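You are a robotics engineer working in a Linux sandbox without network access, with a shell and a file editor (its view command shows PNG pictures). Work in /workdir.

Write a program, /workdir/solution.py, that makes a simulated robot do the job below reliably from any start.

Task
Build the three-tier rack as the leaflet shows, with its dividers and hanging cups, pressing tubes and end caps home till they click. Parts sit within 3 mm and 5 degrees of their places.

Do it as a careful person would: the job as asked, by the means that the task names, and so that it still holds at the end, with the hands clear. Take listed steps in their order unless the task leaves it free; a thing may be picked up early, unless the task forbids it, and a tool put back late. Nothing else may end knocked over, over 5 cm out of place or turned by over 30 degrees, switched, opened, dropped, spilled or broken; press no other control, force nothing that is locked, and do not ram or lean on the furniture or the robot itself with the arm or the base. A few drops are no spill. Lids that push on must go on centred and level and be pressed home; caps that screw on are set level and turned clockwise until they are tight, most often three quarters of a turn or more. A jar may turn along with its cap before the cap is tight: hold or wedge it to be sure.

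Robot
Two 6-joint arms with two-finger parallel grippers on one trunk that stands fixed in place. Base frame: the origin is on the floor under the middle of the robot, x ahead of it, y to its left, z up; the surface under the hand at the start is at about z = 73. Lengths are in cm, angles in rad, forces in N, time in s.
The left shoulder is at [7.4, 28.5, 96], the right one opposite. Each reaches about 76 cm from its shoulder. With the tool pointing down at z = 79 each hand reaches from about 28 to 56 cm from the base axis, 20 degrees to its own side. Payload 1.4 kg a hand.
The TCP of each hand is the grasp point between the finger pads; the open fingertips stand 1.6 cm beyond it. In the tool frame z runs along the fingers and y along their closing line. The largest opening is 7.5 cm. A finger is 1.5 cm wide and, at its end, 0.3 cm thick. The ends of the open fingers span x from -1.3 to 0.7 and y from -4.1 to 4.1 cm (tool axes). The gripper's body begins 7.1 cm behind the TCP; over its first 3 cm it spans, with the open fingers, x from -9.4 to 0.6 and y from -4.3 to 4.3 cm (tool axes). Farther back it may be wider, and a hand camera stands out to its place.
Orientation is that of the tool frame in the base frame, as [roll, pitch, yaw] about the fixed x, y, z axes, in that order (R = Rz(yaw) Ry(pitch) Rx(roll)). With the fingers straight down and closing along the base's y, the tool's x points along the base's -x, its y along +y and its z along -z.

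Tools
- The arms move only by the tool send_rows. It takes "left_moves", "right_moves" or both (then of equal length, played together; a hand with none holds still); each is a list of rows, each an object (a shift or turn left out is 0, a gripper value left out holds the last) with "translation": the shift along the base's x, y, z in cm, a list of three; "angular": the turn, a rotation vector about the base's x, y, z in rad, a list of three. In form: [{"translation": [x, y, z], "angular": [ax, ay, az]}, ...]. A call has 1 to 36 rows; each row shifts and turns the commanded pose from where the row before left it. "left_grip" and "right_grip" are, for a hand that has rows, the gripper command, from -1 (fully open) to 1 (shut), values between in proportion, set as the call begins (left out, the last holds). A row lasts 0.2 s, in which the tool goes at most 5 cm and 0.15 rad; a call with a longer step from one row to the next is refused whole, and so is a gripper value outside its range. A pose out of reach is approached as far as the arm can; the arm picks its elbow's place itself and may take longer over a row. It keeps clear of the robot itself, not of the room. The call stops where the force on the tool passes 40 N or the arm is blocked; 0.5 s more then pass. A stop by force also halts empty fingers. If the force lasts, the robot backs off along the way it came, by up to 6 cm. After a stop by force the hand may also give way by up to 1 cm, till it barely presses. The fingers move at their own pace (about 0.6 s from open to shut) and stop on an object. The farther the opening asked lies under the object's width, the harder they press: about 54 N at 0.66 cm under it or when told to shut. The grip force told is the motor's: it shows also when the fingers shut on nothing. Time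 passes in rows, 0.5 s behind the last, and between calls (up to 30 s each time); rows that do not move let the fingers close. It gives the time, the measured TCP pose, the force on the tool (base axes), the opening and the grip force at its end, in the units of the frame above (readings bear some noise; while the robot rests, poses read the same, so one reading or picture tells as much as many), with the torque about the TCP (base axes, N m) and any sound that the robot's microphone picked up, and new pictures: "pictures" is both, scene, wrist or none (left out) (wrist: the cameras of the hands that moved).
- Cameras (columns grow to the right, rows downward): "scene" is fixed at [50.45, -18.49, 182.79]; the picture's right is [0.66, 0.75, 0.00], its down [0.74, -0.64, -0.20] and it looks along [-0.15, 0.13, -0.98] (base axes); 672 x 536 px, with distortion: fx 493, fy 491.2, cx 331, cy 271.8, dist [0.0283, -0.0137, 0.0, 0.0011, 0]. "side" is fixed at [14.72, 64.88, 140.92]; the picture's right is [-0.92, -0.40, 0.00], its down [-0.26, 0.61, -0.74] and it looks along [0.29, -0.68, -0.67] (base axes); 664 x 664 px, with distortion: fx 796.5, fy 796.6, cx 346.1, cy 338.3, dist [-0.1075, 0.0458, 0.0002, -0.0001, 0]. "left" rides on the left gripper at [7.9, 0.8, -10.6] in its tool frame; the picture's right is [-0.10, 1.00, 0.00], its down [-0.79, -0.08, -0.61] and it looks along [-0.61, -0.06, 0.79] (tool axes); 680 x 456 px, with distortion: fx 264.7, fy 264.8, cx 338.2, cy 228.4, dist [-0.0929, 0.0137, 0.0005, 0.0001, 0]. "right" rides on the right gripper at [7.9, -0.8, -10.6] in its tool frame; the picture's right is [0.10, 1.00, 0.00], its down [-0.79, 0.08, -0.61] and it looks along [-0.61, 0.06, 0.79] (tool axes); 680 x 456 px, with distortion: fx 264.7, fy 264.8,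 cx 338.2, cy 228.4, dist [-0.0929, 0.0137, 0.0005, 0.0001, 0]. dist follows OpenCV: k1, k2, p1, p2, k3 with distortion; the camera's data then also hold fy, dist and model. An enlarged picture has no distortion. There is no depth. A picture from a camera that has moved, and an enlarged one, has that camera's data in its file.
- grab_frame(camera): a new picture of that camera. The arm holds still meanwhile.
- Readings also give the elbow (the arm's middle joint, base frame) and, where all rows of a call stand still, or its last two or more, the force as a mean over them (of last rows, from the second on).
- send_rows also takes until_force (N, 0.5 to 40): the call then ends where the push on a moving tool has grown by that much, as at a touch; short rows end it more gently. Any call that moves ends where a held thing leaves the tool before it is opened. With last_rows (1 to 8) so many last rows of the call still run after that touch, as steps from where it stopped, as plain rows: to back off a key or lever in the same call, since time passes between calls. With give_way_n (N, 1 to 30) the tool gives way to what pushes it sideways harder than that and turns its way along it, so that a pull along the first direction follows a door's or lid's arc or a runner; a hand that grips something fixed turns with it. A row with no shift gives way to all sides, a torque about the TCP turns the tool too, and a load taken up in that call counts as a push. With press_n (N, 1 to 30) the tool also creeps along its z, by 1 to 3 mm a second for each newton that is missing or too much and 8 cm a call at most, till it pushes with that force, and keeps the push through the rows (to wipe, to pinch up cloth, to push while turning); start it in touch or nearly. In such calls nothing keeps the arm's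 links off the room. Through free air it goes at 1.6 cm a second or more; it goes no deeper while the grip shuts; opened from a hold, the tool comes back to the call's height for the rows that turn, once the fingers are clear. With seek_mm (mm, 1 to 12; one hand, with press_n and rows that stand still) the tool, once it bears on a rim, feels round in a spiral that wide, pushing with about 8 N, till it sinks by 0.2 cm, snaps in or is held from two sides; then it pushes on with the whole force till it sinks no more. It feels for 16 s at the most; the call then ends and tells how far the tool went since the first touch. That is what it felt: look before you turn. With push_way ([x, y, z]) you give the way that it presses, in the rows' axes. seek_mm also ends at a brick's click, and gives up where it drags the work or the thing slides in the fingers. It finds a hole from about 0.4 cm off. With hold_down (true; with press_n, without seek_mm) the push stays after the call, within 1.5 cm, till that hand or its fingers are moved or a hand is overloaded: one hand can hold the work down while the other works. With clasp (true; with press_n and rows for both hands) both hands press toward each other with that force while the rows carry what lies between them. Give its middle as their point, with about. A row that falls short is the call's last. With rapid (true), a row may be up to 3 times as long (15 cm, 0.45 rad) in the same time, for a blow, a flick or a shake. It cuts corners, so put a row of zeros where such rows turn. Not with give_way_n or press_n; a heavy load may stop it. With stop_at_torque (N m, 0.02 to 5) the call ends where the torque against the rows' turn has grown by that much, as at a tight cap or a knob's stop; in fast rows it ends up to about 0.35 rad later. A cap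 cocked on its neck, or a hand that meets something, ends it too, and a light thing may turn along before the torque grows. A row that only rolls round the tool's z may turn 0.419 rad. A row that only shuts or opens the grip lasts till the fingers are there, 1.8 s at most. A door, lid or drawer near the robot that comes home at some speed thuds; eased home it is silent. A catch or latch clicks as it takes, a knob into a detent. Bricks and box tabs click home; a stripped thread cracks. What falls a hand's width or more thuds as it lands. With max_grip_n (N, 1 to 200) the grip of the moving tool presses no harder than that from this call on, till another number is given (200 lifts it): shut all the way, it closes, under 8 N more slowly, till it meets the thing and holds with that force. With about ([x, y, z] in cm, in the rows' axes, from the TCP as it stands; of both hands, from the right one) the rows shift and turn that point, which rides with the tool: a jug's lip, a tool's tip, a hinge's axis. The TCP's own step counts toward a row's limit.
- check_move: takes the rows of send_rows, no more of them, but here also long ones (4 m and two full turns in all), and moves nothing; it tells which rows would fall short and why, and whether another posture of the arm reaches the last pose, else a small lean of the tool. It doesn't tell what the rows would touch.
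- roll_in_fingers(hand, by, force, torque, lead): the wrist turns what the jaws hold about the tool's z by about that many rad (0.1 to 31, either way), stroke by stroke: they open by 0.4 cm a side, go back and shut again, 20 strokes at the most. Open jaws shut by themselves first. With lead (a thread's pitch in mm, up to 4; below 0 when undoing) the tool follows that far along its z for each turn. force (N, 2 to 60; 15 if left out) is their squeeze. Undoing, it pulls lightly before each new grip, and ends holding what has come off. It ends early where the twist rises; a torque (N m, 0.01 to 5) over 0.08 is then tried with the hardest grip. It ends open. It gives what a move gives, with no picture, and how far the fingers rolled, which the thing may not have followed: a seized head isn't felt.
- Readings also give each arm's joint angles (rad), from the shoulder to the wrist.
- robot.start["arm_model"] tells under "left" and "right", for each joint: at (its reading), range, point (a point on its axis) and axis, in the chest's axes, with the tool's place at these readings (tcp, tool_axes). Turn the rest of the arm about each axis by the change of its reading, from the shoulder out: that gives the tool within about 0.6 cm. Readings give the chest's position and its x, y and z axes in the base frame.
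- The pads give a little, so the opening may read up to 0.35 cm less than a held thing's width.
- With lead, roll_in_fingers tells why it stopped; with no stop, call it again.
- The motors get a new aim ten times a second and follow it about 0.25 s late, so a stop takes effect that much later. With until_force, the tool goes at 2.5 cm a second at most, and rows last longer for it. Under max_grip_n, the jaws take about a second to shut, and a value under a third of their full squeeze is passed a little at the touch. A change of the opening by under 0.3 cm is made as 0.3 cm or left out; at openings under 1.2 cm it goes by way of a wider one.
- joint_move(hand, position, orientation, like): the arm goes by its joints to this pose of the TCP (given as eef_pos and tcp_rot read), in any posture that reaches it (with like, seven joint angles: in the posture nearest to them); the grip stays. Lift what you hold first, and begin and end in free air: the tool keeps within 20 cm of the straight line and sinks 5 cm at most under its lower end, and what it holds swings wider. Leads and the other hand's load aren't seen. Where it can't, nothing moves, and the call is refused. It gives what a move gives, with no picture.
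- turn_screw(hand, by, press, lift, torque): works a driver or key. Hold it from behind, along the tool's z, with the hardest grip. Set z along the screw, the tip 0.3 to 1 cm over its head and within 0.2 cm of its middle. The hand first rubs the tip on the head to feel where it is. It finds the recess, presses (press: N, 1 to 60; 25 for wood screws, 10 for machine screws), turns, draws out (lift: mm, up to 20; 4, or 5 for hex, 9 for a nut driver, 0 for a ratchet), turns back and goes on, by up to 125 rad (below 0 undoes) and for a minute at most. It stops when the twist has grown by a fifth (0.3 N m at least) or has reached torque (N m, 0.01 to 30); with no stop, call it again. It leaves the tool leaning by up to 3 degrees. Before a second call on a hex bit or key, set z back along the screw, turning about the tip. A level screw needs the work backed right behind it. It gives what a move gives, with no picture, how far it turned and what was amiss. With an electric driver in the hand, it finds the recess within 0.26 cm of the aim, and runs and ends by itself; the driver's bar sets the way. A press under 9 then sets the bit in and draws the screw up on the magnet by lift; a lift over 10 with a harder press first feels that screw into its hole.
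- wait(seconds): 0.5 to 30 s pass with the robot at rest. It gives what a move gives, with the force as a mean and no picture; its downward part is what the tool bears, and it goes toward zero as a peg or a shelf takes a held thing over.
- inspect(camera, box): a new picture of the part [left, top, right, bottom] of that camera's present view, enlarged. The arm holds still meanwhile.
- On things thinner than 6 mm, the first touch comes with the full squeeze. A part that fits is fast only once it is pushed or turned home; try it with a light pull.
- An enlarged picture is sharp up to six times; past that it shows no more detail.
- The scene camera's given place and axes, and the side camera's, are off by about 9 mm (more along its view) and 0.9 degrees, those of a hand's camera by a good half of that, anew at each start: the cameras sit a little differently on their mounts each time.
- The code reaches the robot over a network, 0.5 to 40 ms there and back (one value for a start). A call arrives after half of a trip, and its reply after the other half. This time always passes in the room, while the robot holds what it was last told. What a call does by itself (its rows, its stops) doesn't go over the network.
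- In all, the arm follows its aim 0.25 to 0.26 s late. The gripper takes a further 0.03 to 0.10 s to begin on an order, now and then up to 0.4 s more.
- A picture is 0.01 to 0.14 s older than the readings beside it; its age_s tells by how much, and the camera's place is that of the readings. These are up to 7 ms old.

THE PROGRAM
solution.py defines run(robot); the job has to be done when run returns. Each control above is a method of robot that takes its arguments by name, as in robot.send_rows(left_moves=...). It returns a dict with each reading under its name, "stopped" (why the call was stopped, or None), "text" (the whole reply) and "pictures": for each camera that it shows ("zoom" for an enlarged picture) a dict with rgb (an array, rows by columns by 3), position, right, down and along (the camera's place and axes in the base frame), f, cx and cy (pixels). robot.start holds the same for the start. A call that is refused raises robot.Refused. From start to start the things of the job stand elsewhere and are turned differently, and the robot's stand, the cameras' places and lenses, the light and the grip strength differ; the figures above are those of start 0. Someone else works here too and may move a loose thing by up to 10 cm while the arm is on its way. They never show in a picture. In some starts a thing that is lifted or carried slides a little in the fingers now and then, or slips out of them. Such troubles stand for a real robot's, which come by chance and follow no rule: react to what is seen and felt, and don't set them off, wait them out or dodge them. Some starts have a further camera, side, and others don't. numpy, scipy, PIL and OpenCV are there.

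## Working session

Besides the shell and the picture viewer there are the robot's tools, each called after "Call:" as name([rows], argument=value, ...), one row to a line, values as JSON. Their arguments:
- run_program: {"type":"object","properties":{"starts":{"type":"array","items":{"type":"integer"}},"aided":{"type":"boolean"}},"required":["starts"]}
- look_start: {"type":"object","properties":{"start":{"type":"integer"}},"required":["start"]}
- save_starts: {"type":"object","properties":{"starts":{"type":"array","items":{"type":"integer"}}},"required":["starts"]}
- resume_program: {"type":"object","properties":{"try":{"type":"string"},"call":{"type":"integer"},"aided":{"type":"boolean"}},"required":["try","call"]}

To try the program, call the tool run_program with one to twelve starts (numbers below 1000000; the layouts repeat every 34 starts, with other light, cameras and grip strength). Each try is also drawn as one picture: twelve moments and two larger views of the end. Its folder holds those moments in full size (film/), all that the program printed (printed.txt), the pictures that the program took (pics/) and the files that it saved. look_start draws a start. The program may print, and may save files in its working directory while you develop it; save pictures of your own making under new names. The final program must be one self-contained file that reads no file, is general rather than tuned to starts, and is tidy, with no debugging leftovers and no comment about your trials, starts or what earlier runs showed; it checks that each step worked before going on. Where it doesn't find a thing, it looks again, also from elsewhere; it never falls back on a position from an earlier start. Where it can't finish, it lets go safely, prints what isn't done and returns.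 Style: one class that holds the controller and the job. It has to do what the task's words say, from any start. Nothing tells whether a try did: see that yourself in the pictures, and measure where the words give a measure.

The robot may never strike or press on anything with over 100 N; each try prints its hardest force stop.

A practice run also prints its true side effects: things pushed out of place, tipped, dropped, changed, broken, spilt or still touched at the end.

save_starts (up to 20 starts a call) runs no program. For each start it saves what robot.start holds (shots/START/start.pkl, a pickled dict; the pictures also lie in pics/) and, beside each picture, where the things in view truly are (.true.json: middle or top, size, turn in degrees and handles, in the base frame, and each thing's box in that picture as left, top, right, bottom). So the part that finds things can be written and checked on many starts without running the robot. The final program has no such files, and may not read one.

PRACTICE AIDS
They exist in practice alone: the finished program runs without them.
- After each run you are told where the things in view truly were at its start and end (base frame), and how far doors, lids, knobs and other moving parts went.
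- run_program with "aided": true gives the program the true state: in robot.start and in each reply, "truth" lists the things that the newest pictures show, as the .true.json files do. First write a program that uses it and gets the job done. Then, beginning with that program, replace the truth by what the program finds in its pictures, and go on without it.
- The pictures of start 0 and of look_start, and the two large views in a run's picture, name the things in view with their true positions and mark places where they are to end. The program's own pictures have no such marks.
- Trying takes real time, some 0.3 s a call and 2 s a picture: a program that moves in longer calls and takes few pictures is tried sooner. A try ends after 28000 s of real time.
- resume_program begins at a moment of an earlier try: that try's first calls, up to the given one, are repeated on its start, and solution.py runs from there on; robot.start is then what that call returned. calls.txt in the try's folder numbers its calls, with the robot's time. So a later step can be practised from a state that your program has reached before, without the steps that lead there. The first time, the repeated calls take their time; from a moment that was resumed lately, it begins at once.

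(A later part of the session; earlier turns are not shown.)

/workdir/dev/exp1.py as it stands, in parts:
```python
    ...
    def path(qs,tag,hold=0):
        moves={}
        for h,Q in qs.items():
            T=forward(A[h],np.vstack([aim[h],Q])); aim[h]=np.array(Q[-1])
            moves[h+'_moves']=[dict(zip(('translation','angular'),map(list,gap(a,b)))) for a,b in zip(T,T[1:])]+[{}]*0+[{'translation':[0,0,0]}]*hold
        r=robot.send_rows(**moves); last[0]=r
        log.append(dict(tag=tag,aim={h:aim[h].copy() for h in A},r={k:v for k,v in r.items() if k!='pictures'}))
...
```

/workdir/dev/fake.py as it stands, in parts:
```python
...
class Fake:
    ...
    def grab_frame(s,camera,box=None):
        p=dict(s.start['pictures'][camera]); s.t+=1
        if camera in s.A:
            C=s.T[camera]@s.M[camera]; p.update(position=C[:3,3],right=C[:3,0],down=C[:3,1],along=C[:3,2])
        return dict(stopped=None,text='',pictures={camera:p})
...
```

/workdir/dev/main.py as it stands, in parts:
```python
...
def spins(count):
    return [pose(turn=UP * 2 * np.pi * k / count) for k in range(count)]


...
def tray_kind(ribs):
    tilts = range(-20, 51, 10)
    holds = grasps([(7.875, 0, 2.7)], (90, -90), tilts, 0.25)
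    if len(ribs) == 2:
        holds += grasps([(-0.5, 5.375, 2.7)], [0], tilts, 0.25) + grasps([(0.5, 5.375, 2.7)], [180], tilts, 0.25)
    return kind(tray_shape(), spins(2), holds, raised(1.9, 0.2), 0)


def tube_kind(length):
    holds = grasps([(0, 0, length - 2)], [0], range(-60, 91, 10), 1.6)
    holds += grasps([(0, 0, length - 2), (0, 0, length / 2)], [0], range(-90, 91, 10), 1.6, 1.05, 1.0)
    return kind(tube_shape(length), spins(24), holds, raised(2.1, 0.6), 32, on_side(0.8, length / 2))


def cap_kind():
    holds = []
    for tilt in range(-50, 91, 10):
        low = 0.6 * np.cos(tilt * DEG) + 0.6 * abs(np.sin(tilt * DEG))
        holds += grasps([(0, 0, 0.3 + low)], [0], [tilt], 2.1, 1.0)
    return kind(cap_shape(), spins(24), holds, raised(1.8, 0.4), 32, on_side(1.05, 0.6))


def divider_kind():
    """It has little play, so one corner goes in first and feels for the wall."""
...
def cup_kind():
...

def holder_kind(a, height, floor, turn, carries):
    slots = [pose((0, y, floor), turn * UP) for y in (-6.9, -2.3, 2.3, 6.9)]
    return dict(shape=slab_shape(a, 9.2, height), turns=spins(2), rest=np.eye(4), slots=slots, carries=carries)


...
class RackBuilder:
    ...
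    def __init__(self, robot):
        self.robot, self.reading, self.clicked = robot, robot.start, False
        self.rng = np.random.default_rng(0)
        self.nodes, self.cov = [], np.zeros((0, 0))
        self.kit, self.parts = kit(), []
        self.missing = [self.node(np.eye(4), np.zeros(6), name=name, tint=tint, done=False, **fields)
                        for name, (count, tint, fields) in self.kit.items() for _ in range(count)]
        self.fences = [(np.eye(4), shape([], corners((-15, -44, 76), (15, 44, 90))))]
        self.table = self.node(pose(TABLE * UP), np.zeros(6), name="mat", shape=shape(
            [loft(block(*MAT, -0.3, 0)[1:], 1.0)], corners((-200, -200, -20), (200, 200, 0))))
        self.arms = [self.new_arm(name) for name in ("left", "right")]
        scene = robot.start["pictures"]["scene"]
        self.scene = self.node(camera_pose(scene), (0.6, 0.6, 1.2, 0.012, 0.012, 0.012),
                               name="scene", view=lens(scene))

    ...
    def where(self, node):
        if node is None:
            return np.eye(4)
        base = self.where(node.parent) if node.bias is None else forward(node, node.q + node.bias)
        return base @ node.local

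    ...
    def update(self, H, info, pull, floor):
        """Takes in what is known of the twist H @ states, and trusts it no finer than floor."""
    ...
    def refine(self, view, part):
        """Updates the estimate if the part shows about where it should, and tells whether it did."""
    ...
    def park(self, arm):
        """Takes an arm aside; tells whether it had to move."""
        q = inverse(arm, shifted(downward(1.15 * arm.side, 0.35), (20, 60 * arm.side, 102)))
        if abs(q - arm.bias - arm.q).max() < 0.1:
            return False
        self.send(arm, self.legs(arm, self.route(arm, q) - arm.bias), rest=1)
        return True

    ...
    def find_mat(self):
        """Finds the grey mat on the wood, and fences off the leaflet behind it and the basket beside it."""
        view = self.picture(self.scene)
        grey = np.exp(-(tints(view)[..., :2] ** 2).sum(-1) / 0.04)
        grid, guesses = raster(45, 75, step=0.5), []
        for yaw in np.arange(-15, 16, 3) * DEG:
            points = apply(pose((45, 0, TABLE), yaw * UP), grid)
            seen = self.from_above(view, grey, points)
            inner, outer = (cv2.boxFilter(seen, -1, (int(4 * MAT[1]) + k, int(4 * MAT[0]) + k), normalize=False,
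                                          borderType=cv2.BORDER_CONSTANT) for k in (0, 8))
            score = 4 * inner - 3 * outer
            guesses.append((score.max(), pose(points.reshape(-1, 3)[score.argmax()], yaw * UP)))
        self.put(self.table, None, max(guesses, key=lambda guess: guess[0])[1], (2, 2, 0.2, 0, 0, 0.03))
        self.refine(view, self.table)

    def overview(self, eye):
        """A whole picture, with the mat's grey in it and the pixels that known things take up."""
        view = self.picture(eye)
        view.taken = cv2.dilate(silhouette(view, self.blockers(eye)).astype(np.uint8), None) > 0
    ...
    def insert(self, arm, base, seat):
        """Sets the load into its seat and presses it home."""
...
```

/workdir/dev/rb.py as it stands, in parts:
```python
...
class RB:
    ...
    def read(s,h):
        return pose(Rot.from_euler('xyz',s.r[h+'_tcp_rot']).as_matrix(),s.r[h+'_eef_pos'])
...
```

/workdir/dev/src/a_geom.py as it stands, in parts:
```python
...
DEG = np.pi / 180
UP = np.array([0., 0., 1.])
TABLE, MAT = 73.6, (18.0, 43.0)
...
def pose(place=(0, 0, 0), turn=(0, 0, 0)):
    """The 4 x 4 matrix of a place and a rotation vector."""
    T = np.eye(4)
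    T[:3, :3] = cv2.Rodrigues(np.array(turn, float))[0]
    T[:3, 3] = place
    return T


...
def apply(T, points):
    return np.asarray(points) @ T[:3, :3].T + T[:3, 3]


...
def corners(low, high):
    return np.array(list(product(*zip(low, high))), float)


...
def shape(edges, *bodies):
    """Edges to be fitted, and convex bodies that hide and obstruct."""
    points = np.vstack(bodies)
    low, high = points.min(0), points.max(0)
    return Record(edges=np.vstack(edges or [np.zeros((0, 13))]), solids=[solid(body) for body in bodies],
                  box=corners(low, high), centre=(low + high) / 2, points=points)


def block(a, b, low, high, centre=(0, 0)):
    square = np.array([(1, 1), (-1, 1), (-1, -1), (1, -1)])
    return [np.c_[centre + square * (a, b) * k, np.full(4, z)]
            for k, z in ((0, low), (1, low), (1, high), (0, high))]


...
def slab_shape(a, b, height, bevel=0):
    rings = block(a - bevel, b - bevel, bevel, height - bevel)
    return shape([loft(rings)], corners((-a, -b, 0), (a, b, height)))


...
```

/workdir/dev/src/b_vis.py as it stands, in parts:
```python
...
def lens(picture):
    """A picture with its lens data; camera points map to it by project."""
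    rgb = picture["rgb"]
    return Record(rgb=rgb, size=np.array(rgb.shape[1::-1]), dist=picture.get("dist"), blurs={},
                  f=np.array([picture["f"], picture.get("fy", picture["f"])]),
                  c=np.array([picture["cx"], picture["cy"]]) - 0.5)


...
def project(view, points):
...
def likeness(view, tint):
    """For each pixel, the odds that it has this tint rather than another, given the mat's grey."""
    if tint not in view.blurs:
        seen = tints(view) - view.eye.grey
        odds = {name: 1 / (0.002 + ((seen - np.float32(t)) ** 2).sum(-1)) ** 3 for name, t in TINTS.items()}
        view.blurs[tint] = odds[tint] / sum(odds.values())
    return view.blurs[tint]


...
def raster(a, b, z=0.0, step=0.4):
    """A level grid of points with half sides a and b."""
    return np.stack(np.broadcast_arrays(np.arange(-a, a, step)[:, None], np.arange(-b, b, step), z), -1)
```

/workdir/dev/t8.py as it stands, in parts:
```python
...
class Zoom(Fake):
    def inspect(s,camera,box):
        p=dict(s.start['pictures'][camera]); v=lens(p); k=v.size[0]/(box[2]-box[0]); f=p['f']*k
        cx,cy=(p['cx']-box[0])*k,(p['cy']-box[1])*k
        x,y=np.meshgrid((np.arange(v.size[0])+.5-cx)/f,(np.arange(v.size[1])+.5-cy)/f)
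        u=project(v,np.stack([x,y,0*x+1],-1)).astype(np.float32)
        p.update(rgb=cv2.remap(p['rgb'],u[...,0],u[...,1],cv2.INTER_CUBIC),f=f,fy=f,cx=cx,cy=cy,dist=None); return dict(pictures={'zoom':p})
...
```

```bash
cd /workdir && cat dev/src/g_job.py; cat dev/devhooks.py dev/hooks.py dev/build.sh dev/fake.py dev/t8.py dev/brief.py
```

```text
    # ------------------------------------------------------------ choosing grasps and views

    def effort(self, arm, tools, widths, obstacles):
        """How awkward each tool pose is to come to and to leave; infinite where it can't be done."""
        poses = np.stack([tools, tools @ pose((0, 0, -BACK)), shifted(tools, BACK * UP)])
        q = inverse(arm, poses.reshape(-1, 4, 4)).reshape(3, -1, 6)
        worst = strain(arm, q).max(0)
        cost = np.where((worst < 1) & (abs(q - q[0]).max((0, 2)) < 1), 2 * worst, np.inf)
        points, opening = hand_skin(arm.side)
        for angles in q[:2]:
            good = np.flatnonzero(cost < np.inf)
            for i in np.array_split(good, len(good) // 200 + 1) if len(good) else ():
                hand = points + opening * np.minimum(widths[i] + PLAY, OPEN)[:, None, None]
                room = self.room(arm, angles[i], hand, obstacles, 0.07)
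                cost[i] += np.where(room > 0, np.exp(-room.clip(0) / 0.5), np.inf)
        return cost

    def options(self, arm, part, poses, holds, extra=()):
        """For each pose of a part and each grasp, the least effort of an arm and the tool pose for it."""
        tools = np.array(poses)[:, None] @ part.turns[:, None, None] @ holds.tools
        widths = np.broadcast_to(holds.widths, tools.shape[:3]).ravel()
        obstacles = self.obstacles(arm, part, other=False) + list(extra)
        cost = self.effort(arm, tools.reshape(-1, 4, 4), widths, obstacles).reshape(tools.shape[:3])
        best = cost.argmin(0), *np.indices(cost.shape[1:])
        return cost[best], tools[best]

    def holds(self, arm, part):
        """The grasps that an arm has or can get on a part, with their effort and their present tool poses."""
        if part.parent is arm:
            return Record(tools=inv(part.local)[None], widths=np.array([arm.width]), costs=np.zeros(1),
                          starts=[self.where(arm)])
        (cost,), (starts,) = self.options(arm, part, [self.where(part)], part.grasps)
        good = cost < np.inf
        return Record(tools=part.grasps.tools[good], widths=part.grasps.widths[good],
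                      costs=(cost + part.grasps.costs)[good], starts=starts[good])

    def moves(self, part, goals):
        """For each goal, the best way of taking a part there with one grasp."""
        best = [Record(cost=np.inf)] * len(goals)
        for arm in [part.parent] if part.parent.bias is not None else self.arms:
            holds = self.holds(arm, part)
            if len(holds.costs) == 0:
                continue
            costs, tools = self.options(arm, part, goals, holds)
            for k, cost in enumerate(costs + holds.costs):
                i = cost.argmin()
                if cost[i] < best[k].cost:
                    best[k] = Record(cost=cost[i], arm=arm, part=part, tool=holds.tools[i], width=holds.widths[i],
                                     start=inv(self.where(part)) @ holds.starts[i],
                                     goal=tools[k, i] @ inv(holds.tools[i]))
        return best

    def onward(self, part, spots, goal, extra=()):
        """The effort of taking a part from each spot to the goal; high if that needs a further stop."""
        best = np.full(len(spots), np.inf)
        for arm in self.arms:
            taking = self.options(arm, part, spots, part.grasps, extra)[0] + part.grasps.costs
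            placing = self.options(arm, part, [goal], part.grasps, extra)[0]
            best = np.minimum(best, (taking + np.minimum(placing, 10)).min(1))
        return best

    def stopover(self, part, goal, extra=()):
        """A move to a free spot on the mat from which the part can go on to the goal."""
        low, high = self.mat
        places = self.rng.uniform((*low, 0), (*high, 2 * np.pi), (1500, 3))
        spots = np.array([pose((x, y, 0), yaw * UP) for x, y, yaw in places])
        spots = self.where(self.table) @ spots @ part.rest
        others = [(self.where(p), p.shape) for p in self.parts if p is not part] + self.fences + list(extra)
        room = clearance(carried(spots, part.skin[::3]), others, 4).min(1)
        keep = np.flatnonzero(room > 2)[:600 // len(part.turns)]
        moves = self.moves(part, spots[keep])
        keep, moves = zip(*sorted(zip(keep, moves), key=lambda pair: pair[1].cost)[:200 // len(part.turns) + 8])
        costs = self.onward(part, spots[list(keep)], goal, extra) + [move.cost for move in moves]
        costs += (4 - room[list(keep)]) / 2
        if costs.min() == np.inf:
            raise RuntimeError(f"no grasp takes the {part.name} to its place")
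        return moves[costs.argmin()]

    def watch(self, arm, points, busy=()):
        """Takes a hand's camera to where it sees the points, clear of the busy shapes."""
        middle, count = points.mean(0), 400
        bearing = np.arctan2(*(middle - arm.points[0])[1::-1])
        tools = np.array([downward(yaw, tilt) @ pose(turn=(lean, 0, 0)) for yaw, tilt, lean in
                          self.rng.uniform((bearing - 1.5, -0.3, -0.3), (bearing + 1.5, 0.9, 0.3), (count, 3))])
        sight = self.rng.uniform(20, 32, (count, 1)) * (tools[:, :3, :3] @ unit(np.array([-0.35, 0, 1])))
        tools[:, :3, 3] = middle - sight - tools[:, :3, :3] @ arm.mount[:3, 3]
        tools = np.r_[[self.where(arm)], tools]
        q, obstacles = inverse(arm, tools), self.obstacles(arm) + list(busy)
        good = np.flatnonzero(strain(arm, q) < 0.7)[:80]
        good = good[self.room(arm, q[good], self.bulk(arm), obstacles) > 2.9]
        things = self.obstacles(self.other(arm), other=False) + self.robot_shapes(self.other(arm))
        across = unit(np.cross(middle - self.where(self.other(arm).eye)[:3, 3], UP))
        scores = []
        for i in good:
            back = inv(tools[i] @ arm.eye.local)
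            X = apply(back, points)
            seen = (abs(project(arm.eye.view, X) / arm.eye.view.size - 0.5) < 0.45).all(1) & (X[:, 2] > 5)
            own = tools[i], hand_shape(OPEN, arm.side)
            seen &= ~hidden(X, [(back @ T, body.solids[:8]) for T, body in [own]]
                            + [(back @ T, body.solids) for T, body in things])
            scores.append(seen.mean() + 0.25 * abs(across @ unit(middle - inv(back)[:3, 3]))
                          - norm(X.mean(0)) / 100 + 0.15 * (i == 0))
        for i in good[np.argsort(scores)[::-1][:3]]:
            try:
                if i:
                    self.send(arm, self.legs(arm, self.route(arm, q[i]) - arm.bias), rest=1)
                return True
            except RuntimeError:
                continue
        return False

    # ------------------------------------------------------------ handling

    def pick(self, move):
        """Takes the part of a move, unless it is held already."""
        arm, part = move.arm, move.part
        if arm.load is part:
            return
        self.grip(arm, move.width + PLAY)
        self.travel(arm, self.where(part) @ move.start @ pose((0, 0, -BACK)))
        shown = [p for p in self.parts if p is part.parent] + [part]
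        for back in (2.5, 0):
            self.loosen(part, (0.1, 0.1, 0.02, 0.003, 0.003, 0.01))
            if not self.look(arm.eye, *shown)[-1] and back:
                raise RuntimeError(f"the {part.name} is not where it was")
            miss = self.glide(arm, self.where(part) @ move.start @ pose((0, 0, -back)))
            self.trim(arm)
        if norm(miss) > 0.6:
            raise RuntimeError(f"the fingers do not get to the {part.name}")
        self.grip(arm, 0)
        if not max(move.width - 0.4, 0.08) < arm.width < move.width + 0.3:
            raise RuntimeError(f"the fingers missed the {part.name}")
        self.put(part, arm, inv(move.tool), (0.25, 0.06, 0.25, 0.015, 0.04, 0.015))
        arm.load = part
        self.withdraw(arm)
        self.look(arm.eye, part)

    def release(self, arm, base):
        part, arm.load = arm.load, None
        self.attach(part, base)
        self.loosen(part, (0.1, 0.1, 0.1, 0.02, 0.02, 0.02))
        self.withdraw(arm)

    def shift(self, move):
        """Takes a part to another spot on the mat."""
        self.pick(move)
        arm, part = move.arm, move.part
        self.travel(arm, shifted(move.goal @ inv(part.local), 3 * UP))
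        self.look(arm.eye, part)
        self.glide(arm, shifted(move.goal @ inv(part.local), UP))
        self.trim(arm)
        self.glide(arm, shifted(move.goal @ inv(part.local), -0.15 * UP), pace=0.3)
        self.release(arm, self.table)
        self.put(part, self.table, inv(self.where(self.table)) @ move.goal, 2 * np.array(RESTING))
        if not self.look(arm.eye, part)[0]:
            raise RuntimeError(f"the {part.name} is not where it was put")

    def fetch(self, name, goal):
        """The best move of such a part to the goal, after turning it on the mat if need be."""
        parts = [arm.load for arm in self.arms if arm.load] or self.named(name)
        parts.sort(key=lambda part: norm(self.where(part)[:2, 3] - self.where(self.base)[:2, 3]))
        for _ in range(3):
            for part in parts:
                move, = self.moves(part, [goal])
                if move.cost < np.inf:
                    return move
            self.shift(self.stopover(parts[0], goal))
        raise RuntimeError(f"no grasp takes the {name} to its place")

    def line_up(self, arm, base, seat):
        """Brings the load over its seat, and looks at both from two sides."""
        part, other = arm.load, self.other(arm)

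        def tool(way):
            return self.where(base) @ seat @ way @ inv(part.local)

        self.travel(arm, shifted(tool(part.way[0]), 1.8 * UP))
        mates = [p for p in self.parts if p is base or p.parent is base and p.name.endswith("tube")]
        lowest = part.skin[part.skin[:, 2] < part.skin[:, 2].min() + 2.5]
        points = apply(self.where(base) @ seat @ part.way[0], lowest[self.rng.permutation(len(lowest))[:40]])
        busy = [shape for T in (tool(np.eye(4)), tool(np.eye(4)) @ pose((0, 0, -BACK)))
                for shape in self.robot_shapes(arm, inverse(arm, T))]
        if other.width < OPEN - 0.5:
            self.grip(other, OPEN)
        self.watch(other, points, busy)
        self.loosen(self.base, (0.1, 0.1, 0, 0, 0, 0.01))
        for _ in range(4):
            seen = np.array([self.look(eye, *mates, part) for eye in (arm.eye, other.eye)]).any(0)
            if not (seen[-1] and seen[:-1].any()):
                raise RuntimeError(f"the {part.name} or its seat does not show")
            if norm(gap(tool(part.way[0]), self.where(arm))[0] * (1, 1, 0.5)) < 0.25:
                break
            self.glide(arm, tool(part.way[0]), pace=0.6)
            self.trim(arm)
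        return tool

    def insert(self, arm, base, seat):
        """Sets the load into its seat and presses it home."""
        part = arm.load
        tool = self.line_up(arm, base, seat)
        self.clicked = False
        for way in part.way[1:]:
            if self.glide(arm, tool(way), pace=0.3)[2] > 0.5 and way is not part.way[-1]:
                raise RuntimeError(f"the {part.name} does not go in")
        arm.sag = np.zeros(6)
        point = (self.where(base) @ seat)[:3, 3]
        way = unit(0.08 * unit((self.where(base)[:3, 3] - point) * (1, 1, 0)) * (part.force > 0) - UP)

        def height():
            return max(gap(tool(np.eye(4)), self.where(arm))[0][2], 0)

        for force in np.arange(3, part.force + 4, 2.5):
            self.push(arm, tool(pose(height() * UP)), point, force * way)
            if self.clicked or height() > 0.8 and force > 5:
                break
        home = self.clicked or height() < 0.5
        self.push(arm, tool(pose(height() * UP)), point, 0 * UP)
        if not home:
            raise RuntimeError(f"the {part.name} does not go in")
        self.release(arm, base)

    def install(self, name, base, seat):
        """Brings a part of that name into a seat of the base, and checks that it sits there."""
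        move = self.fetch(name, self.where(base) @ seat)
        arm, part, seat = move.arm, move.part, inv(self.where(base)) @ move.goal
        self.pick(move)
        self.insert(arm, base, seat)
        for eye in (arm.eye, self.other(arm).eye):
            self.look(eye, base, part)
        shift, turn = gap(seat, part.local)
        self.note("seated", part.name, shift, turn)
        part.done = True
        return part

    def attempt(self, step, *args):
        """Runs a step; after trouble it gets clear, finds the parts anew and tries again."""
        for left in reversed(range(4)):
            try:
                return step(*args)
            except RuntimeError as trouble:
                self.note("TROUBLE", trouble)
                if not left:
                    raise
                for arm in self.arms:
                    try:
                        self.withdraw(arm)
                    except RuntimeError:
                        pass

    # ------------------------------------------------------------ the job

    def named(self, name):
        return [part for part in self.parts if part.name == name and not part.done]

    def choose_site(self):
        """Where the rack stands free of the other parts and both arms reach its top."""
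        low, high = self.mat
        sites = np.array([pose((max(low[0], 34), y, self.where(self.table)[2, 3]), np.pi / 2 * UP)
                          for y in np.arange(low[1], high[1])])
        others = [(self.where(part), part.shape) for part in self.parts if part.name not in ("cream tray", "cup")]
        room = clearance(carried(sites, self.base.skin[::3]), others, 5).min(1)
        return sites[(abs(sites[:, 1, 3] + 1) + 2 * np.exp(3 - room)).argmin()]

    def stow(self, cup, site):
        """Moves a cup if it is in the rack's way, or the rack would be in the way of getting it."""
        rack = [(site, shape([], corners((-10.2, -5.5, 0), (10.2, 5.5, 3 * TRAY_HEIGHT + 17.5))))]
        goal = site @ pose((0, 0, 2 * TRAY_HEIGHT + 17.5)) @ HOOKS[0]
        if (clearance(apply(self.where(cup), cup.skin), rack).min() < 2
                or self.onward(cup, [self.where(cup)], goal, rack)[0] == np.inf):
            self.shift(self.stopover(cup, goal, rack))

    def lay_base(self, site):
        self.shift(self.fetch("cream tray", site))
        self.base.done = True

    def build(self):
        self.base, = self.named("cream tray")
        places = np.array([self.where(part)[:2, 3] for part in self.parts if part.name != "cup"])
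        self.mat = places.min(0), places.max(0)
        site = self.choose_site()
        for cup in self.named("cup"):
            self.attempt(self.stow, cup, site)
        self.attempt(self.lay_base, site)
        base = self.base
        for ribs, post, length, tray in (((-2.7, 2.7), "white tube", 10, "green tray"),
                                         ([0], "blue tube", 7.5, "pink tray"), ([0], "cap", 0, None)):
            for x in ribs:
                self.attempt(self.install, "divider", base, pose((x, 0, TRAY_FLOOR)))
            reach = self.arms[post != "white tube"].points[0]
            for x, y in sorted(SOCKETS, key=lambda s: -norm(apply(self.where(base), (*s, 0)) - reach)):
                self.attempt(self.install, post, base, pose((x, y, TRAY_HEIGHT)))
            if tray:
                base = self.attempt(self.install, tray, base, pose((0, 0, TRAY_HEIGHT + length)))
        for hook in HOOKS:
            self.attempt(self.install, "cup", base, pose(turn=np.pi * UP * (self.where(base)[0, 1] > 0)) @ hook)
        for arm in self.arms:
            self.park(arm)
"""dev: logging subclass and truth-based start"""
import os,json,time,pickle,traceback,numpy as np,cv2
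from devlib import Logged
def run(robot,G):
    globals().update({k:v for k,v in G.items() if not k.startswith('__') and k!='run'})
    R=Logged(robot); fr=open('fric.txt','w',buffering=1); out=open('log.txt','w',buffering=1); FAKE=type(robot).__name__=='Fake'; os.makedirs('ov',exist_ok=True)
    def L(*a): print('%4d %5.0f'%(R.n,R.last['time_s']),*[np.round(x,3) if isinstance(x,(float,np.ndarray)) else x for x in a],file=out)
    class Dev(RackBuilder):
        def note(s,*a): L(*a)
        def fit(s,view,part,*a,**k):
            f=super().fit(view,part,*a,**k)
            if f is None: L('   fit',view.eye.name,part.name,None); return f
            x=twist(inv(s.relative(part,view.eye)[0])@f.T)
            L('   fit'+'W'*bool(a),view.eye.name,part.name,'n',len(f.found),'q %.2f s %.1f blur %.1f'%(f.quality,f.surprise,f.blur),x)
            if not hasattr(view,'ov'): view.ov=(255*(view.rgb[...,::-1]/255.)**.75).astype(np.uint8)
            for p,ok in zip(project(view,apply(f.T,f.line.points)),f.found): cv2.circle(view.ov,tuple(np.round(p*8).astype(int)),6,(0,255,0) if ok else (0,0,255),-1,cv2.LINE_AA,3)
            cv2.imwrite('ov/%04d.jpg'%R.n,view.ov,[1,80]); return f
        def look(s,eye,*parts,**k):
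            return [True]*len(parts) if FAKE else super().look(eye,*parts,**k)
        def glide(s,arm,*p,**k):
            a0=arm.aim.copy(); m=super().glide(arm,*p,**k); print(json.dumps([arm.name,bool(arm.load) and arm.load.name,(arm.aim-a0).tolist(),(arm.aim-arm.q).tolist(),arm.q.tolist()]),file=fr); L('  glide',arm.name,'miss',m,'F',np.round(s.reading[arm.name+'_wrist_force']),'dq',np.round(1e3*(arm.aim-arm.q))); return m
        def push(s,arm,T,point,force):
            super().push(arm,T,point,force); r=s.reading
            L('  push',norm(force),'at',gap(T,s.where(arm))[0],'z',s.where(arm)[2,3],'F',np.round(r[arm.name+'_wrist_force']),{k:r[k] for k in r if k not in robot.start and 'mean' not in k and 'allow' not in k})
        def grip(s,arm,w):
            super().grip(arm,w)
            if FAKE and w==0: robot.w[arm.name]=arm.width=s.want
            L('  grip',arm.name,w,'->',arm.width,s.reading[arm.name+'_gripper_force'])
        def pick(s,m):
            T=s.where(m.part)@m.start; s.want=m.width; L('PICK',m.part.name,m.arm.name,T[:3,3],'z',T[:3,2],'strain',float(strain(m.arm,inverse(m.arm,T))),'cost',m.cost,'w',m.width,'to',twist(m.goal)); super().pick(m)
        def insert(s,arm,base,seat):
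            T=s.where(base)@seat@inv(arm.load.local); L('INSERT',arm.load.name,arm.name,T[:3,3],'z',T[:3,2],'strain',float(strain(arm,inverse(arm,T)))); super().insert(arm,base,seat)
        def send(s,arm,*a,**k):
            try: super().send(arm,*a,**k)
            finally:
                t=s.reading['text']
                for l in t.split('\n'):
                    if not l.startswith(('time_s','left','right','chest')) and l: L('  TEXT',l[:200])
    B=Dev(R); n=int(os.getcwd().split('start')[-1].split('_')[0])%34
    things=json.load(open(f'/workdir/shots/{n}/pics/000_scene.true.json'))['things']
    rest=(.15,.15,.01,.002,.002,.02)
    w=np.array([t['centre'] for t in things if 'white' in t['name']]); yaw=[t['yaw'] for t in things if 'white' in t['name']][0]
    W=pose((*w.mean(0)[:2],0),(np.radians(yaw+90))*UP)
    for t in things:
        k=t['name'].split(); name=k[0]+' tray' if k[1]=='rack' else 'cup' if k[-1]=='cup' else None
        if name: B.new_part(name,B.table,pose((*t['centre'][:2],0),np.radians(t['yaw'])*UP)@pose(-B.kit[name]['shape'].centre*(1,1,0)),rest)
    for name,h,off,z,t in (('divider','divider holder',(-10.5,0,0),.6,np.pi/2),('white tube','holder',(0,0,0),1.8,0),('blue tube','holder',(0,-58,0),1.8,0),('cap','holder',(-10.5,-58,0),1.8,0)):
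        H=B.new_part(h,B.table,W@pose(off),rest)
        for y in ((-6.9,-2.3,2.3,6.9) if off[1]==0 else (6.9,2.3,-2.3,-6.9)): B.new_part(name,H,pose((0,y,z),t*UP),(.05,.05,.02,.005,.005,.005))
    B.fences+=[(pose((W[0,3]+4.5,W[1,3]-28,TABLE),(0,30*DEG,0)),shape([],corners((0,-70,0),(20,70,31)))),(pose((W[0,3],W[1,3]+19,TABLE)),shape([],corners((-30,0,0),(20,40,10))))]
    try:
        if not FAKE:
            for a in B.arms: B.see_fingers(a,B.picture(a.eye))
        for a in B.arms[::-1]: B.park(a)
        for p in B.parts:
            if 'tray' in p.name: B.look(B.scene,p,margin=4)
        for a in B.arms:
            for nm in ('cream tray','green tray' if a.side>0 else 'pink tray'):
                p,=B.named(nm)
                for k in range(1):
                    B.watch(a,apply(B.where(p),p.skin[::20])); B.look(a.eye,p,margin=4)
        B.build(); print('done')
    except Exception as e:
        L(traceback.format_exc()); print('ERR',str(e)[:100])
    L('cpu',time.process_time())


import sys; sys.path.insert(0,'/workdir/dev')
from devlib import *
import devhooks
def run(robot): devhooks.run(robot,globals())
#!/bin/bash
# build.sh [final]
cd /workdir; cat dev/src/*.py > dev/main.py
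if [ "$1" = final ]; then cp dev/main.py solution.py; else cat dev/main.py dev/hooks.py > solution.py; fi
"""kinematic fake robot for dry runs: python dev/fake.py START"""
import sys,pickle,os,time; sys.path.insert(0,'/workdir'); import solution as S, numpy as np
from scipy.spatial.transform import Rotation
class Fake:
    class Refused(Exception): pass
    def __init__(s,n):
        s.start=pickle.load(open(f'/workdir/shots/{n}/start.pkl','rb')); s.A={h:S.arm_model(s.start,h) for h in('left','right')}
        s.T={h:S.forward(a,np.array(s.start[h+'_joint angles'])[S.JOINTS]) for h,a in s.A.items()}; s.w=dict(left=7.5,right=7.5); s.t=0
        s.M={h:np.linalg.inv(s.T[h])@S.camera_pose(s.start['pictures'][h]) for h in s.A}
    def rep(s):
        r=dict(s.start,stopped=None,pictures={},time_s=s.t,text='')
        for h,a in s.A.items(): r[h+'_joint angles']=np.insert(S.inverse(a,s.T[h]),2,0); r[h+'_width']=s.w[h]; r[h+'_eef_pos']=s.T[h][:3,3]
        return r
    def send_rows(s,**kw):
        for h in s.A:
            rows=kw.get(h+'_moves',[]); assert len(rows)<=36; s.t+=.2*len(rows)+.25
            for r in rows:
                d=np.array(r['translation']); w=np.array(r.get('angular',[0,0,0]),float); assert np.linalg.norm(d)<=5 and np.linalg.norm(w)<=.15,(d,w)
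                s.T[h][:3,3]+=d; s.T[h][:3,:3]=Rotation.from_rotvec(w).as_matrix()@s.T[h][:3,:3]
            if h+'_grip' in kw: s.w[h]=3.75*(1-kw[h+'_grip'])
        return s.rep()
    def wait(s,seconds): s.t+=seconds; return s.rep()
    def grab_frame(s,camera,box=None):
        p=dict(s.start['pictures'][camera]); s.t+=1
        if camera in s.A:
            C=s.T[camera]@s.M[camera]; p.update(position=C[:3,3],right=C[:3,0],down=C[:3,1],along=C[:3,2])
        return dict(stopped=None,text='',pictures={camera:p})
    inspect=grab_frame
if __name__=='__main__':
    n=int(sys.argv[1]); os.makedirs(f'/tmp/fake_start{n}',exist_ok=True); os.chdir(f'/tmp/fake_start{n}'); t=time.time(); F=Fake(n); S.run(F); print('cpu',time.time()-t,'sim',F.t)
"""offline survey test: t8.py first last  (zoom emulated from the start picture, arms not parked)"""
import sys,pickle,json,time; sys.path.insert(0,'/workdir/dev'); import numpy as np,cv2
import main; from main import *
from fake import Fake
np.set_printoptions(precision=2,suppress=True,linewidth=190)
V='-v' in sys.argv
class Zoom(Fake):
    def inspect(s,camera,box):
        p=dict(s.start['pictures'][camera]); v=lens(p); k=v.size[0]/(box[2]-box[0]); f=p['f']*k
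        cx,cy=(p['cx']-box[0])*k,(p['cy']-box[1])*k
        x,y=np.meshgrid((np.arange(v.size[0])+.5-cx)/f,(np.arange(v.size[1])+.5-cy)/f)
        u=project(v,np.stack([x,y,0*x+1],-1)).astype(np.float32)
        p.update(rgb=cv2.remap(p['rgb'],u[...,0],u[...,1],cv2.INTER_CUBIC),f=f,fy=f,cx=cx,cy=cy,dist=None); return dict(pictures={'zoom':p})
class D(RackBuilder):
    def note(s,*a):
        if V: print('   ',*[np.round(x,2) if isinstance(x,float) else x for x in a])
ims=[]
for n in map(int,[a for a in sys.argv[1:] if a!='-v']):
    t=time.time(); F=Zoom(n); B=D(F); B.find_mat(); B.search(B.scene)
    v=lens(F.start['pictures']['scene']); im=(255*(v.rgb[...,::-1]/255.)**.7).astype(np.uint8); im=cv2.resize(im,None,fx=2,fy=2); back=inv(B.where(B.scene))
    for p in B.parts+[B.table]:
        T=back@B.where(p); l=outline(v,T,p.shape.edges,UP,[(T,p.shape.solids)])
        for u in project(v,apply(T,l.points)): cv2.circle(im,tuple(np.round((2*u+.5)*8).astype(int)),3,(0,0,255) if p.parent is B.table else (255,0,0),-1,cv2.LINE_AA,3)
    u=project(v,apply(back@B.where(B.table),corners((-22,-48,0),(20,48,0))))*2; lo=u.min(0).clip(0).astype(int); hi=u.max(0).astype(int); cv2.imwrite('/tmp/s%d.png'%n,im[lo[1]:hi[1],lo[0]:hi[0]])
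    th=json.load(open(f'/workdir/shots/{n}/pics/000_scene.true.json'))['things']; cups=[t for t in th if 'cup' in t['name']]; err=[]
    for p in B.named('cup'):
        T=B.where(p); c=min(cups,key=lambda t:norm(t['centre'][:2]-T[:2,3])); err.append(int((np.degrees(np.arctan2(T[1,0],T[0,0]))-c['yaw']+180)%360-180))
    print(n,'%.0fs'%(time.time()-t),'missing',[p.name for p in B.missing],'loose',[p.name for p in B.parts if p.parent is B.table and p.name.split()[-1] in('cap','tube','divider')],'cupyaw',err)
import sys,re
# brief.py log... : one line per insertion
for f in sys.argv[1:]:
    print(f); cur=''
    for l in open(f):
        w=l.split()
        if len(w)<3: continue
        if w[2]=='INSERT': cur='%s %s'%(w[0],' '.join(w[3:w.index('left') if 'left' in w else w.index('right')])); 
        elif w[2]=='push' and (float(w[3])>0): 
            v=re.findall(r'at \[([^\]]*)\]',l)[0].split(); F=re.findall(r'F \[([^\]]*)\]',l)[0].split(); cur+=' %s:%.2f(%s)'%(w[3],float(v[2]),F[2][:-1])+('*' if 'heard' in l else '')
        elif w[2]=='seated': print('  ',cur,'|',l[l.index('['):].strip().replace('  ',' ')); cur=''
        elif w[2]=='TROUBLE' or (w[2]=='TEXT' and 'snap' not in l and 'so far' not in l): print('  ',cur,l.strip()[:150]); cur=''
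```

```bash
cd /workdir && cat dev/devlib.py && tail -3 runs/016_start2/log.txt && ls runs/016_start2 && ls -la --time-style=full-iso runs/016_start2/solution.py runs/016_start2/log.txt && df -h /workdir | tail -1 && du -sh runs && free -m && python3 - <<'E'
import json,numpy as np
for n in range(34):
    th=json.load(open(f'shots/{n}/pics/000_scene.true.json'))['things']
    print(n,[t['yaw'] for t in th if 'white' in t['name']][:1],end=' ')
E
```

```text
"""dev helpers used by hooks"""
import pickle,json,time,os,sys
import numpy as np
np.set_printoptions(precision=3,suppress=True,linewidth=190)
class Logged:
    """robot proxy: counts calls and keeps light copies of the replies"""
    def __init__(s,robot,keep=False):
        s.robot=robot; s.start=robot.start; s.Refused=robot.Refused; s.n=0; s.log=[]; s.keep=keep; s.tag=''; s.last=robot.start
    def __getattr__(s,name):
        def call(**kw):
            r=getattr(s.robot,name)(**kw); s.n+=1
            if 'time_s' in r: s.last=r
            if s.keep: s.log.append(dict(n=s.n,name=name,tag=s.tag,kw=kw,r=r,last={k:v for k,v in s.last.items() if k!='pictures'}))
            return r
        return call
 683   923    fitW left cup n 418 q 0.69 s 1.6 blur 11.9 [ 0.464 -0.032 -0.201 -0.009 -0.003  0.005]
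 683   923 seated cup [ 0.02   0.043 -0.029] [ 0.018 -0.    -0.008]
 685   936 cpu 45.751
calls.txt
film
film.png
fric.txt
log.txt
ov
pics
printed.txt
solution.py
-rw-r--r-- 1 agent agent 123478 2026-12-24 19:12:57.269015223 +0000 runs/016_start2/log.txt
-rw-r--r-- 1 agent agent  62015 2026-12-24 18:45:27.057238020 +0000 runs/016_start2/solution.py
/dev/vda        252G  3.1G   79G   4% /
1.5G	runs
               total        used        free      shared  buff/cache   available
Mem:            3984         290        3757          13         123        3694
Swap:              0           0           0
0 [-90.0] 1 [-90.0] 2 [-90.0] 3 [-89.0] 4 [-90.0] 5 [-90.0] 6 [-90.0] 7 [-90.0] 8 [-90.0] 9 [-90.0] 10 [-90.0] 11 [-90.0] 12 [-90.0] 13 [-91.0] 14 [-90.0] 15 [-90.0] 16 [-90.0] 17 [-90.0] 18 [-91.0] 19 [-90.0] 20 [-90.0] 21 [-90.0] 22 [-90.0] 23 [-90.0] 24 [-90.0] 25 [-89.0] 26 [-90.0] 27 [-91.0] 28 [-90.0] 29 [-90.0] 30 [-90.0] 31 [-90.0] 32 [-89.0] 33 [-90.0] 
```

```bash
cd /workdir && cp -r dev/src /tmp/src_ctx4 && python3 - <<'E'
import re
def sub(f,a,b,cnt=1):
    s=open(f).read(); assert a in s,(f,a); open(f,'w').write(s.replace(a,b,cnt))
d='dev/src/d_parts.py'
s=open(d).read(); s=s[:s.index('def holder_kind')]+'''def holder(a, height, floor, turn=0):
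    """The shape of a holder, and the poses of the four parts in it."""
    return slab_shape(a, 9.2, height), [pose((0, y, floor), turn * UP) for y in (-6.9, -2.3, 2.3, 6.9)]


HOLDERS = {"divider": holder(2.5, 1.6, 0.6, np.pi / 2),
           **dict.fromkeys(("white tube", "blue tube", "cap"), holder(2.2, 1.8, 1.8))}


def kit():
    """Each kind of part with its number and its tint, in the order in which to look for them."""
    return {"green tray": (1, "green", tray_kind([0])), "pink tray": (1, "pink", tray_kind([0])),
            "cream tray": (1, "cream", tray_kind((-2.7, 2.7))), "cup": (2, "purple", cup_kind()),
            "holder": (4, "wood yellow", dict(shape=HOLDERS["cap"][0], turns=spins(2), rest=np.eye(4))),
            "divider": (4, "yellow", divider_kind()), "blue tube": (4, "blue", tube_kind(7.5)),
            "white tube": (4, "cream", tube_kind(10)), "cap": (4, "cream", cap_kind())}
'''
open(d,'w').write(s)
sub('dev/src/b_vis.py','view.blurs[tint] = odds[tint] / sum(odds.values())','view.blurs[tint] = sum(odds[name] for name in tint.split()) / sum(odds.values())')
sub('dev/src/e_core.py','''        self.fences = [(np.eye(4), shape([], corners((-15, -44, 76), (15, 44, 90))))]
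''','''        self.fences = [fence(np.eye(4), (-15, -44, 76), (15, 44, 90)),
                       fence(pose(TABLE * UP), (15, -80, 0), (90, 80, 14))]
''')
sub('dev/src/a_geom.py','''def block(a, b,''','''def fence(T, low, high):
    """A box to keep off, as a (pose, shape) pair."""
    return T, shape([], corners(low, high))


def block(a, b,''')
sub('dev/src/f_find.py','''        self.refine(view, self.table)
''','''        self.refine(view, self.table)
        mat = self.where(self.table)
        self.fences[1:] = [fence(mat @ pose((MAT[0] + 0.5, 0, 0), (0, 30 * DEG, 0)), (0, -70, 0), (20, 70, 31)),
                           fence(mat, (-16, MAT[1] + 4, 0), (34, 90, 10))]
''')
E
cat > dev/exp5.py <<'E'
"""collect parked-arm mosaics"""
import pickle,numpy as np
def run(robot,G):
    globals().update({k:v for k,v in G.items() if not k.startswith('__') and k!='run'})
    class D(RackBuilder):
        def note(s,*a): pass
    B=D(robot)
    for a in B.arms[::-1]: B.park(a)
    B.find_mat()
    whole=robot.grab_frame(camera='scene')['pictures']['scene']; v=lens(whole)
    u=project(v,apply(inv(B.where(B.scene))@B.where(B.table),np.vstack([raster(22,50,z,2).reshape(-1,3) for z in (0,12)]))).clip(0,v.size-1)
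    w=np.array([132,104]); tiles=[]; lo=u.min(0)
    for i,j in np.unique(((u-lo)//w).astype(int),axis=0):
        a=np.clip(lo+w*(i,j)-(1,1),0,v.size-(134,107)).astype(int)
        tiles.append(robot.inspect(camera='scene',box=[*a.tolist(),*(a+(134,107)).tolist()])['pictures']['zoom'])
    pickle.dump(dict(start=robot.start,whole=whole,tiles=tiles,reading={k:x for k,x in B.reading.items() if k!='pictures'}),open('mosaic.pkl','wb'))
E
cat dev/src/*.py > dev/main.py; cat dev/main.py > solution.py; cat >> solution.py <<'E'

import sys; sys.path.insert(0,'/workdir/dev')
import exp5
def run(robot): exp5.run(robot,globals())
E
mkdir -p /tmp/x && cd /tmp/x && python3 - <<'E'
import sys; sys.path[:0]=['/workdir','/workdir/dev']
import solution as S, fake
F=fake.Fake(3); g=F.grab_frame
F.inspect=lambda camera,box: dict(pictures={'zoom':g(camera)['pictures'][camera]})
S.run(F); import pickle; print(len(pickle.load(open('mosaic.pkl','rb'))['tiles']))
E
```

```text
15
```

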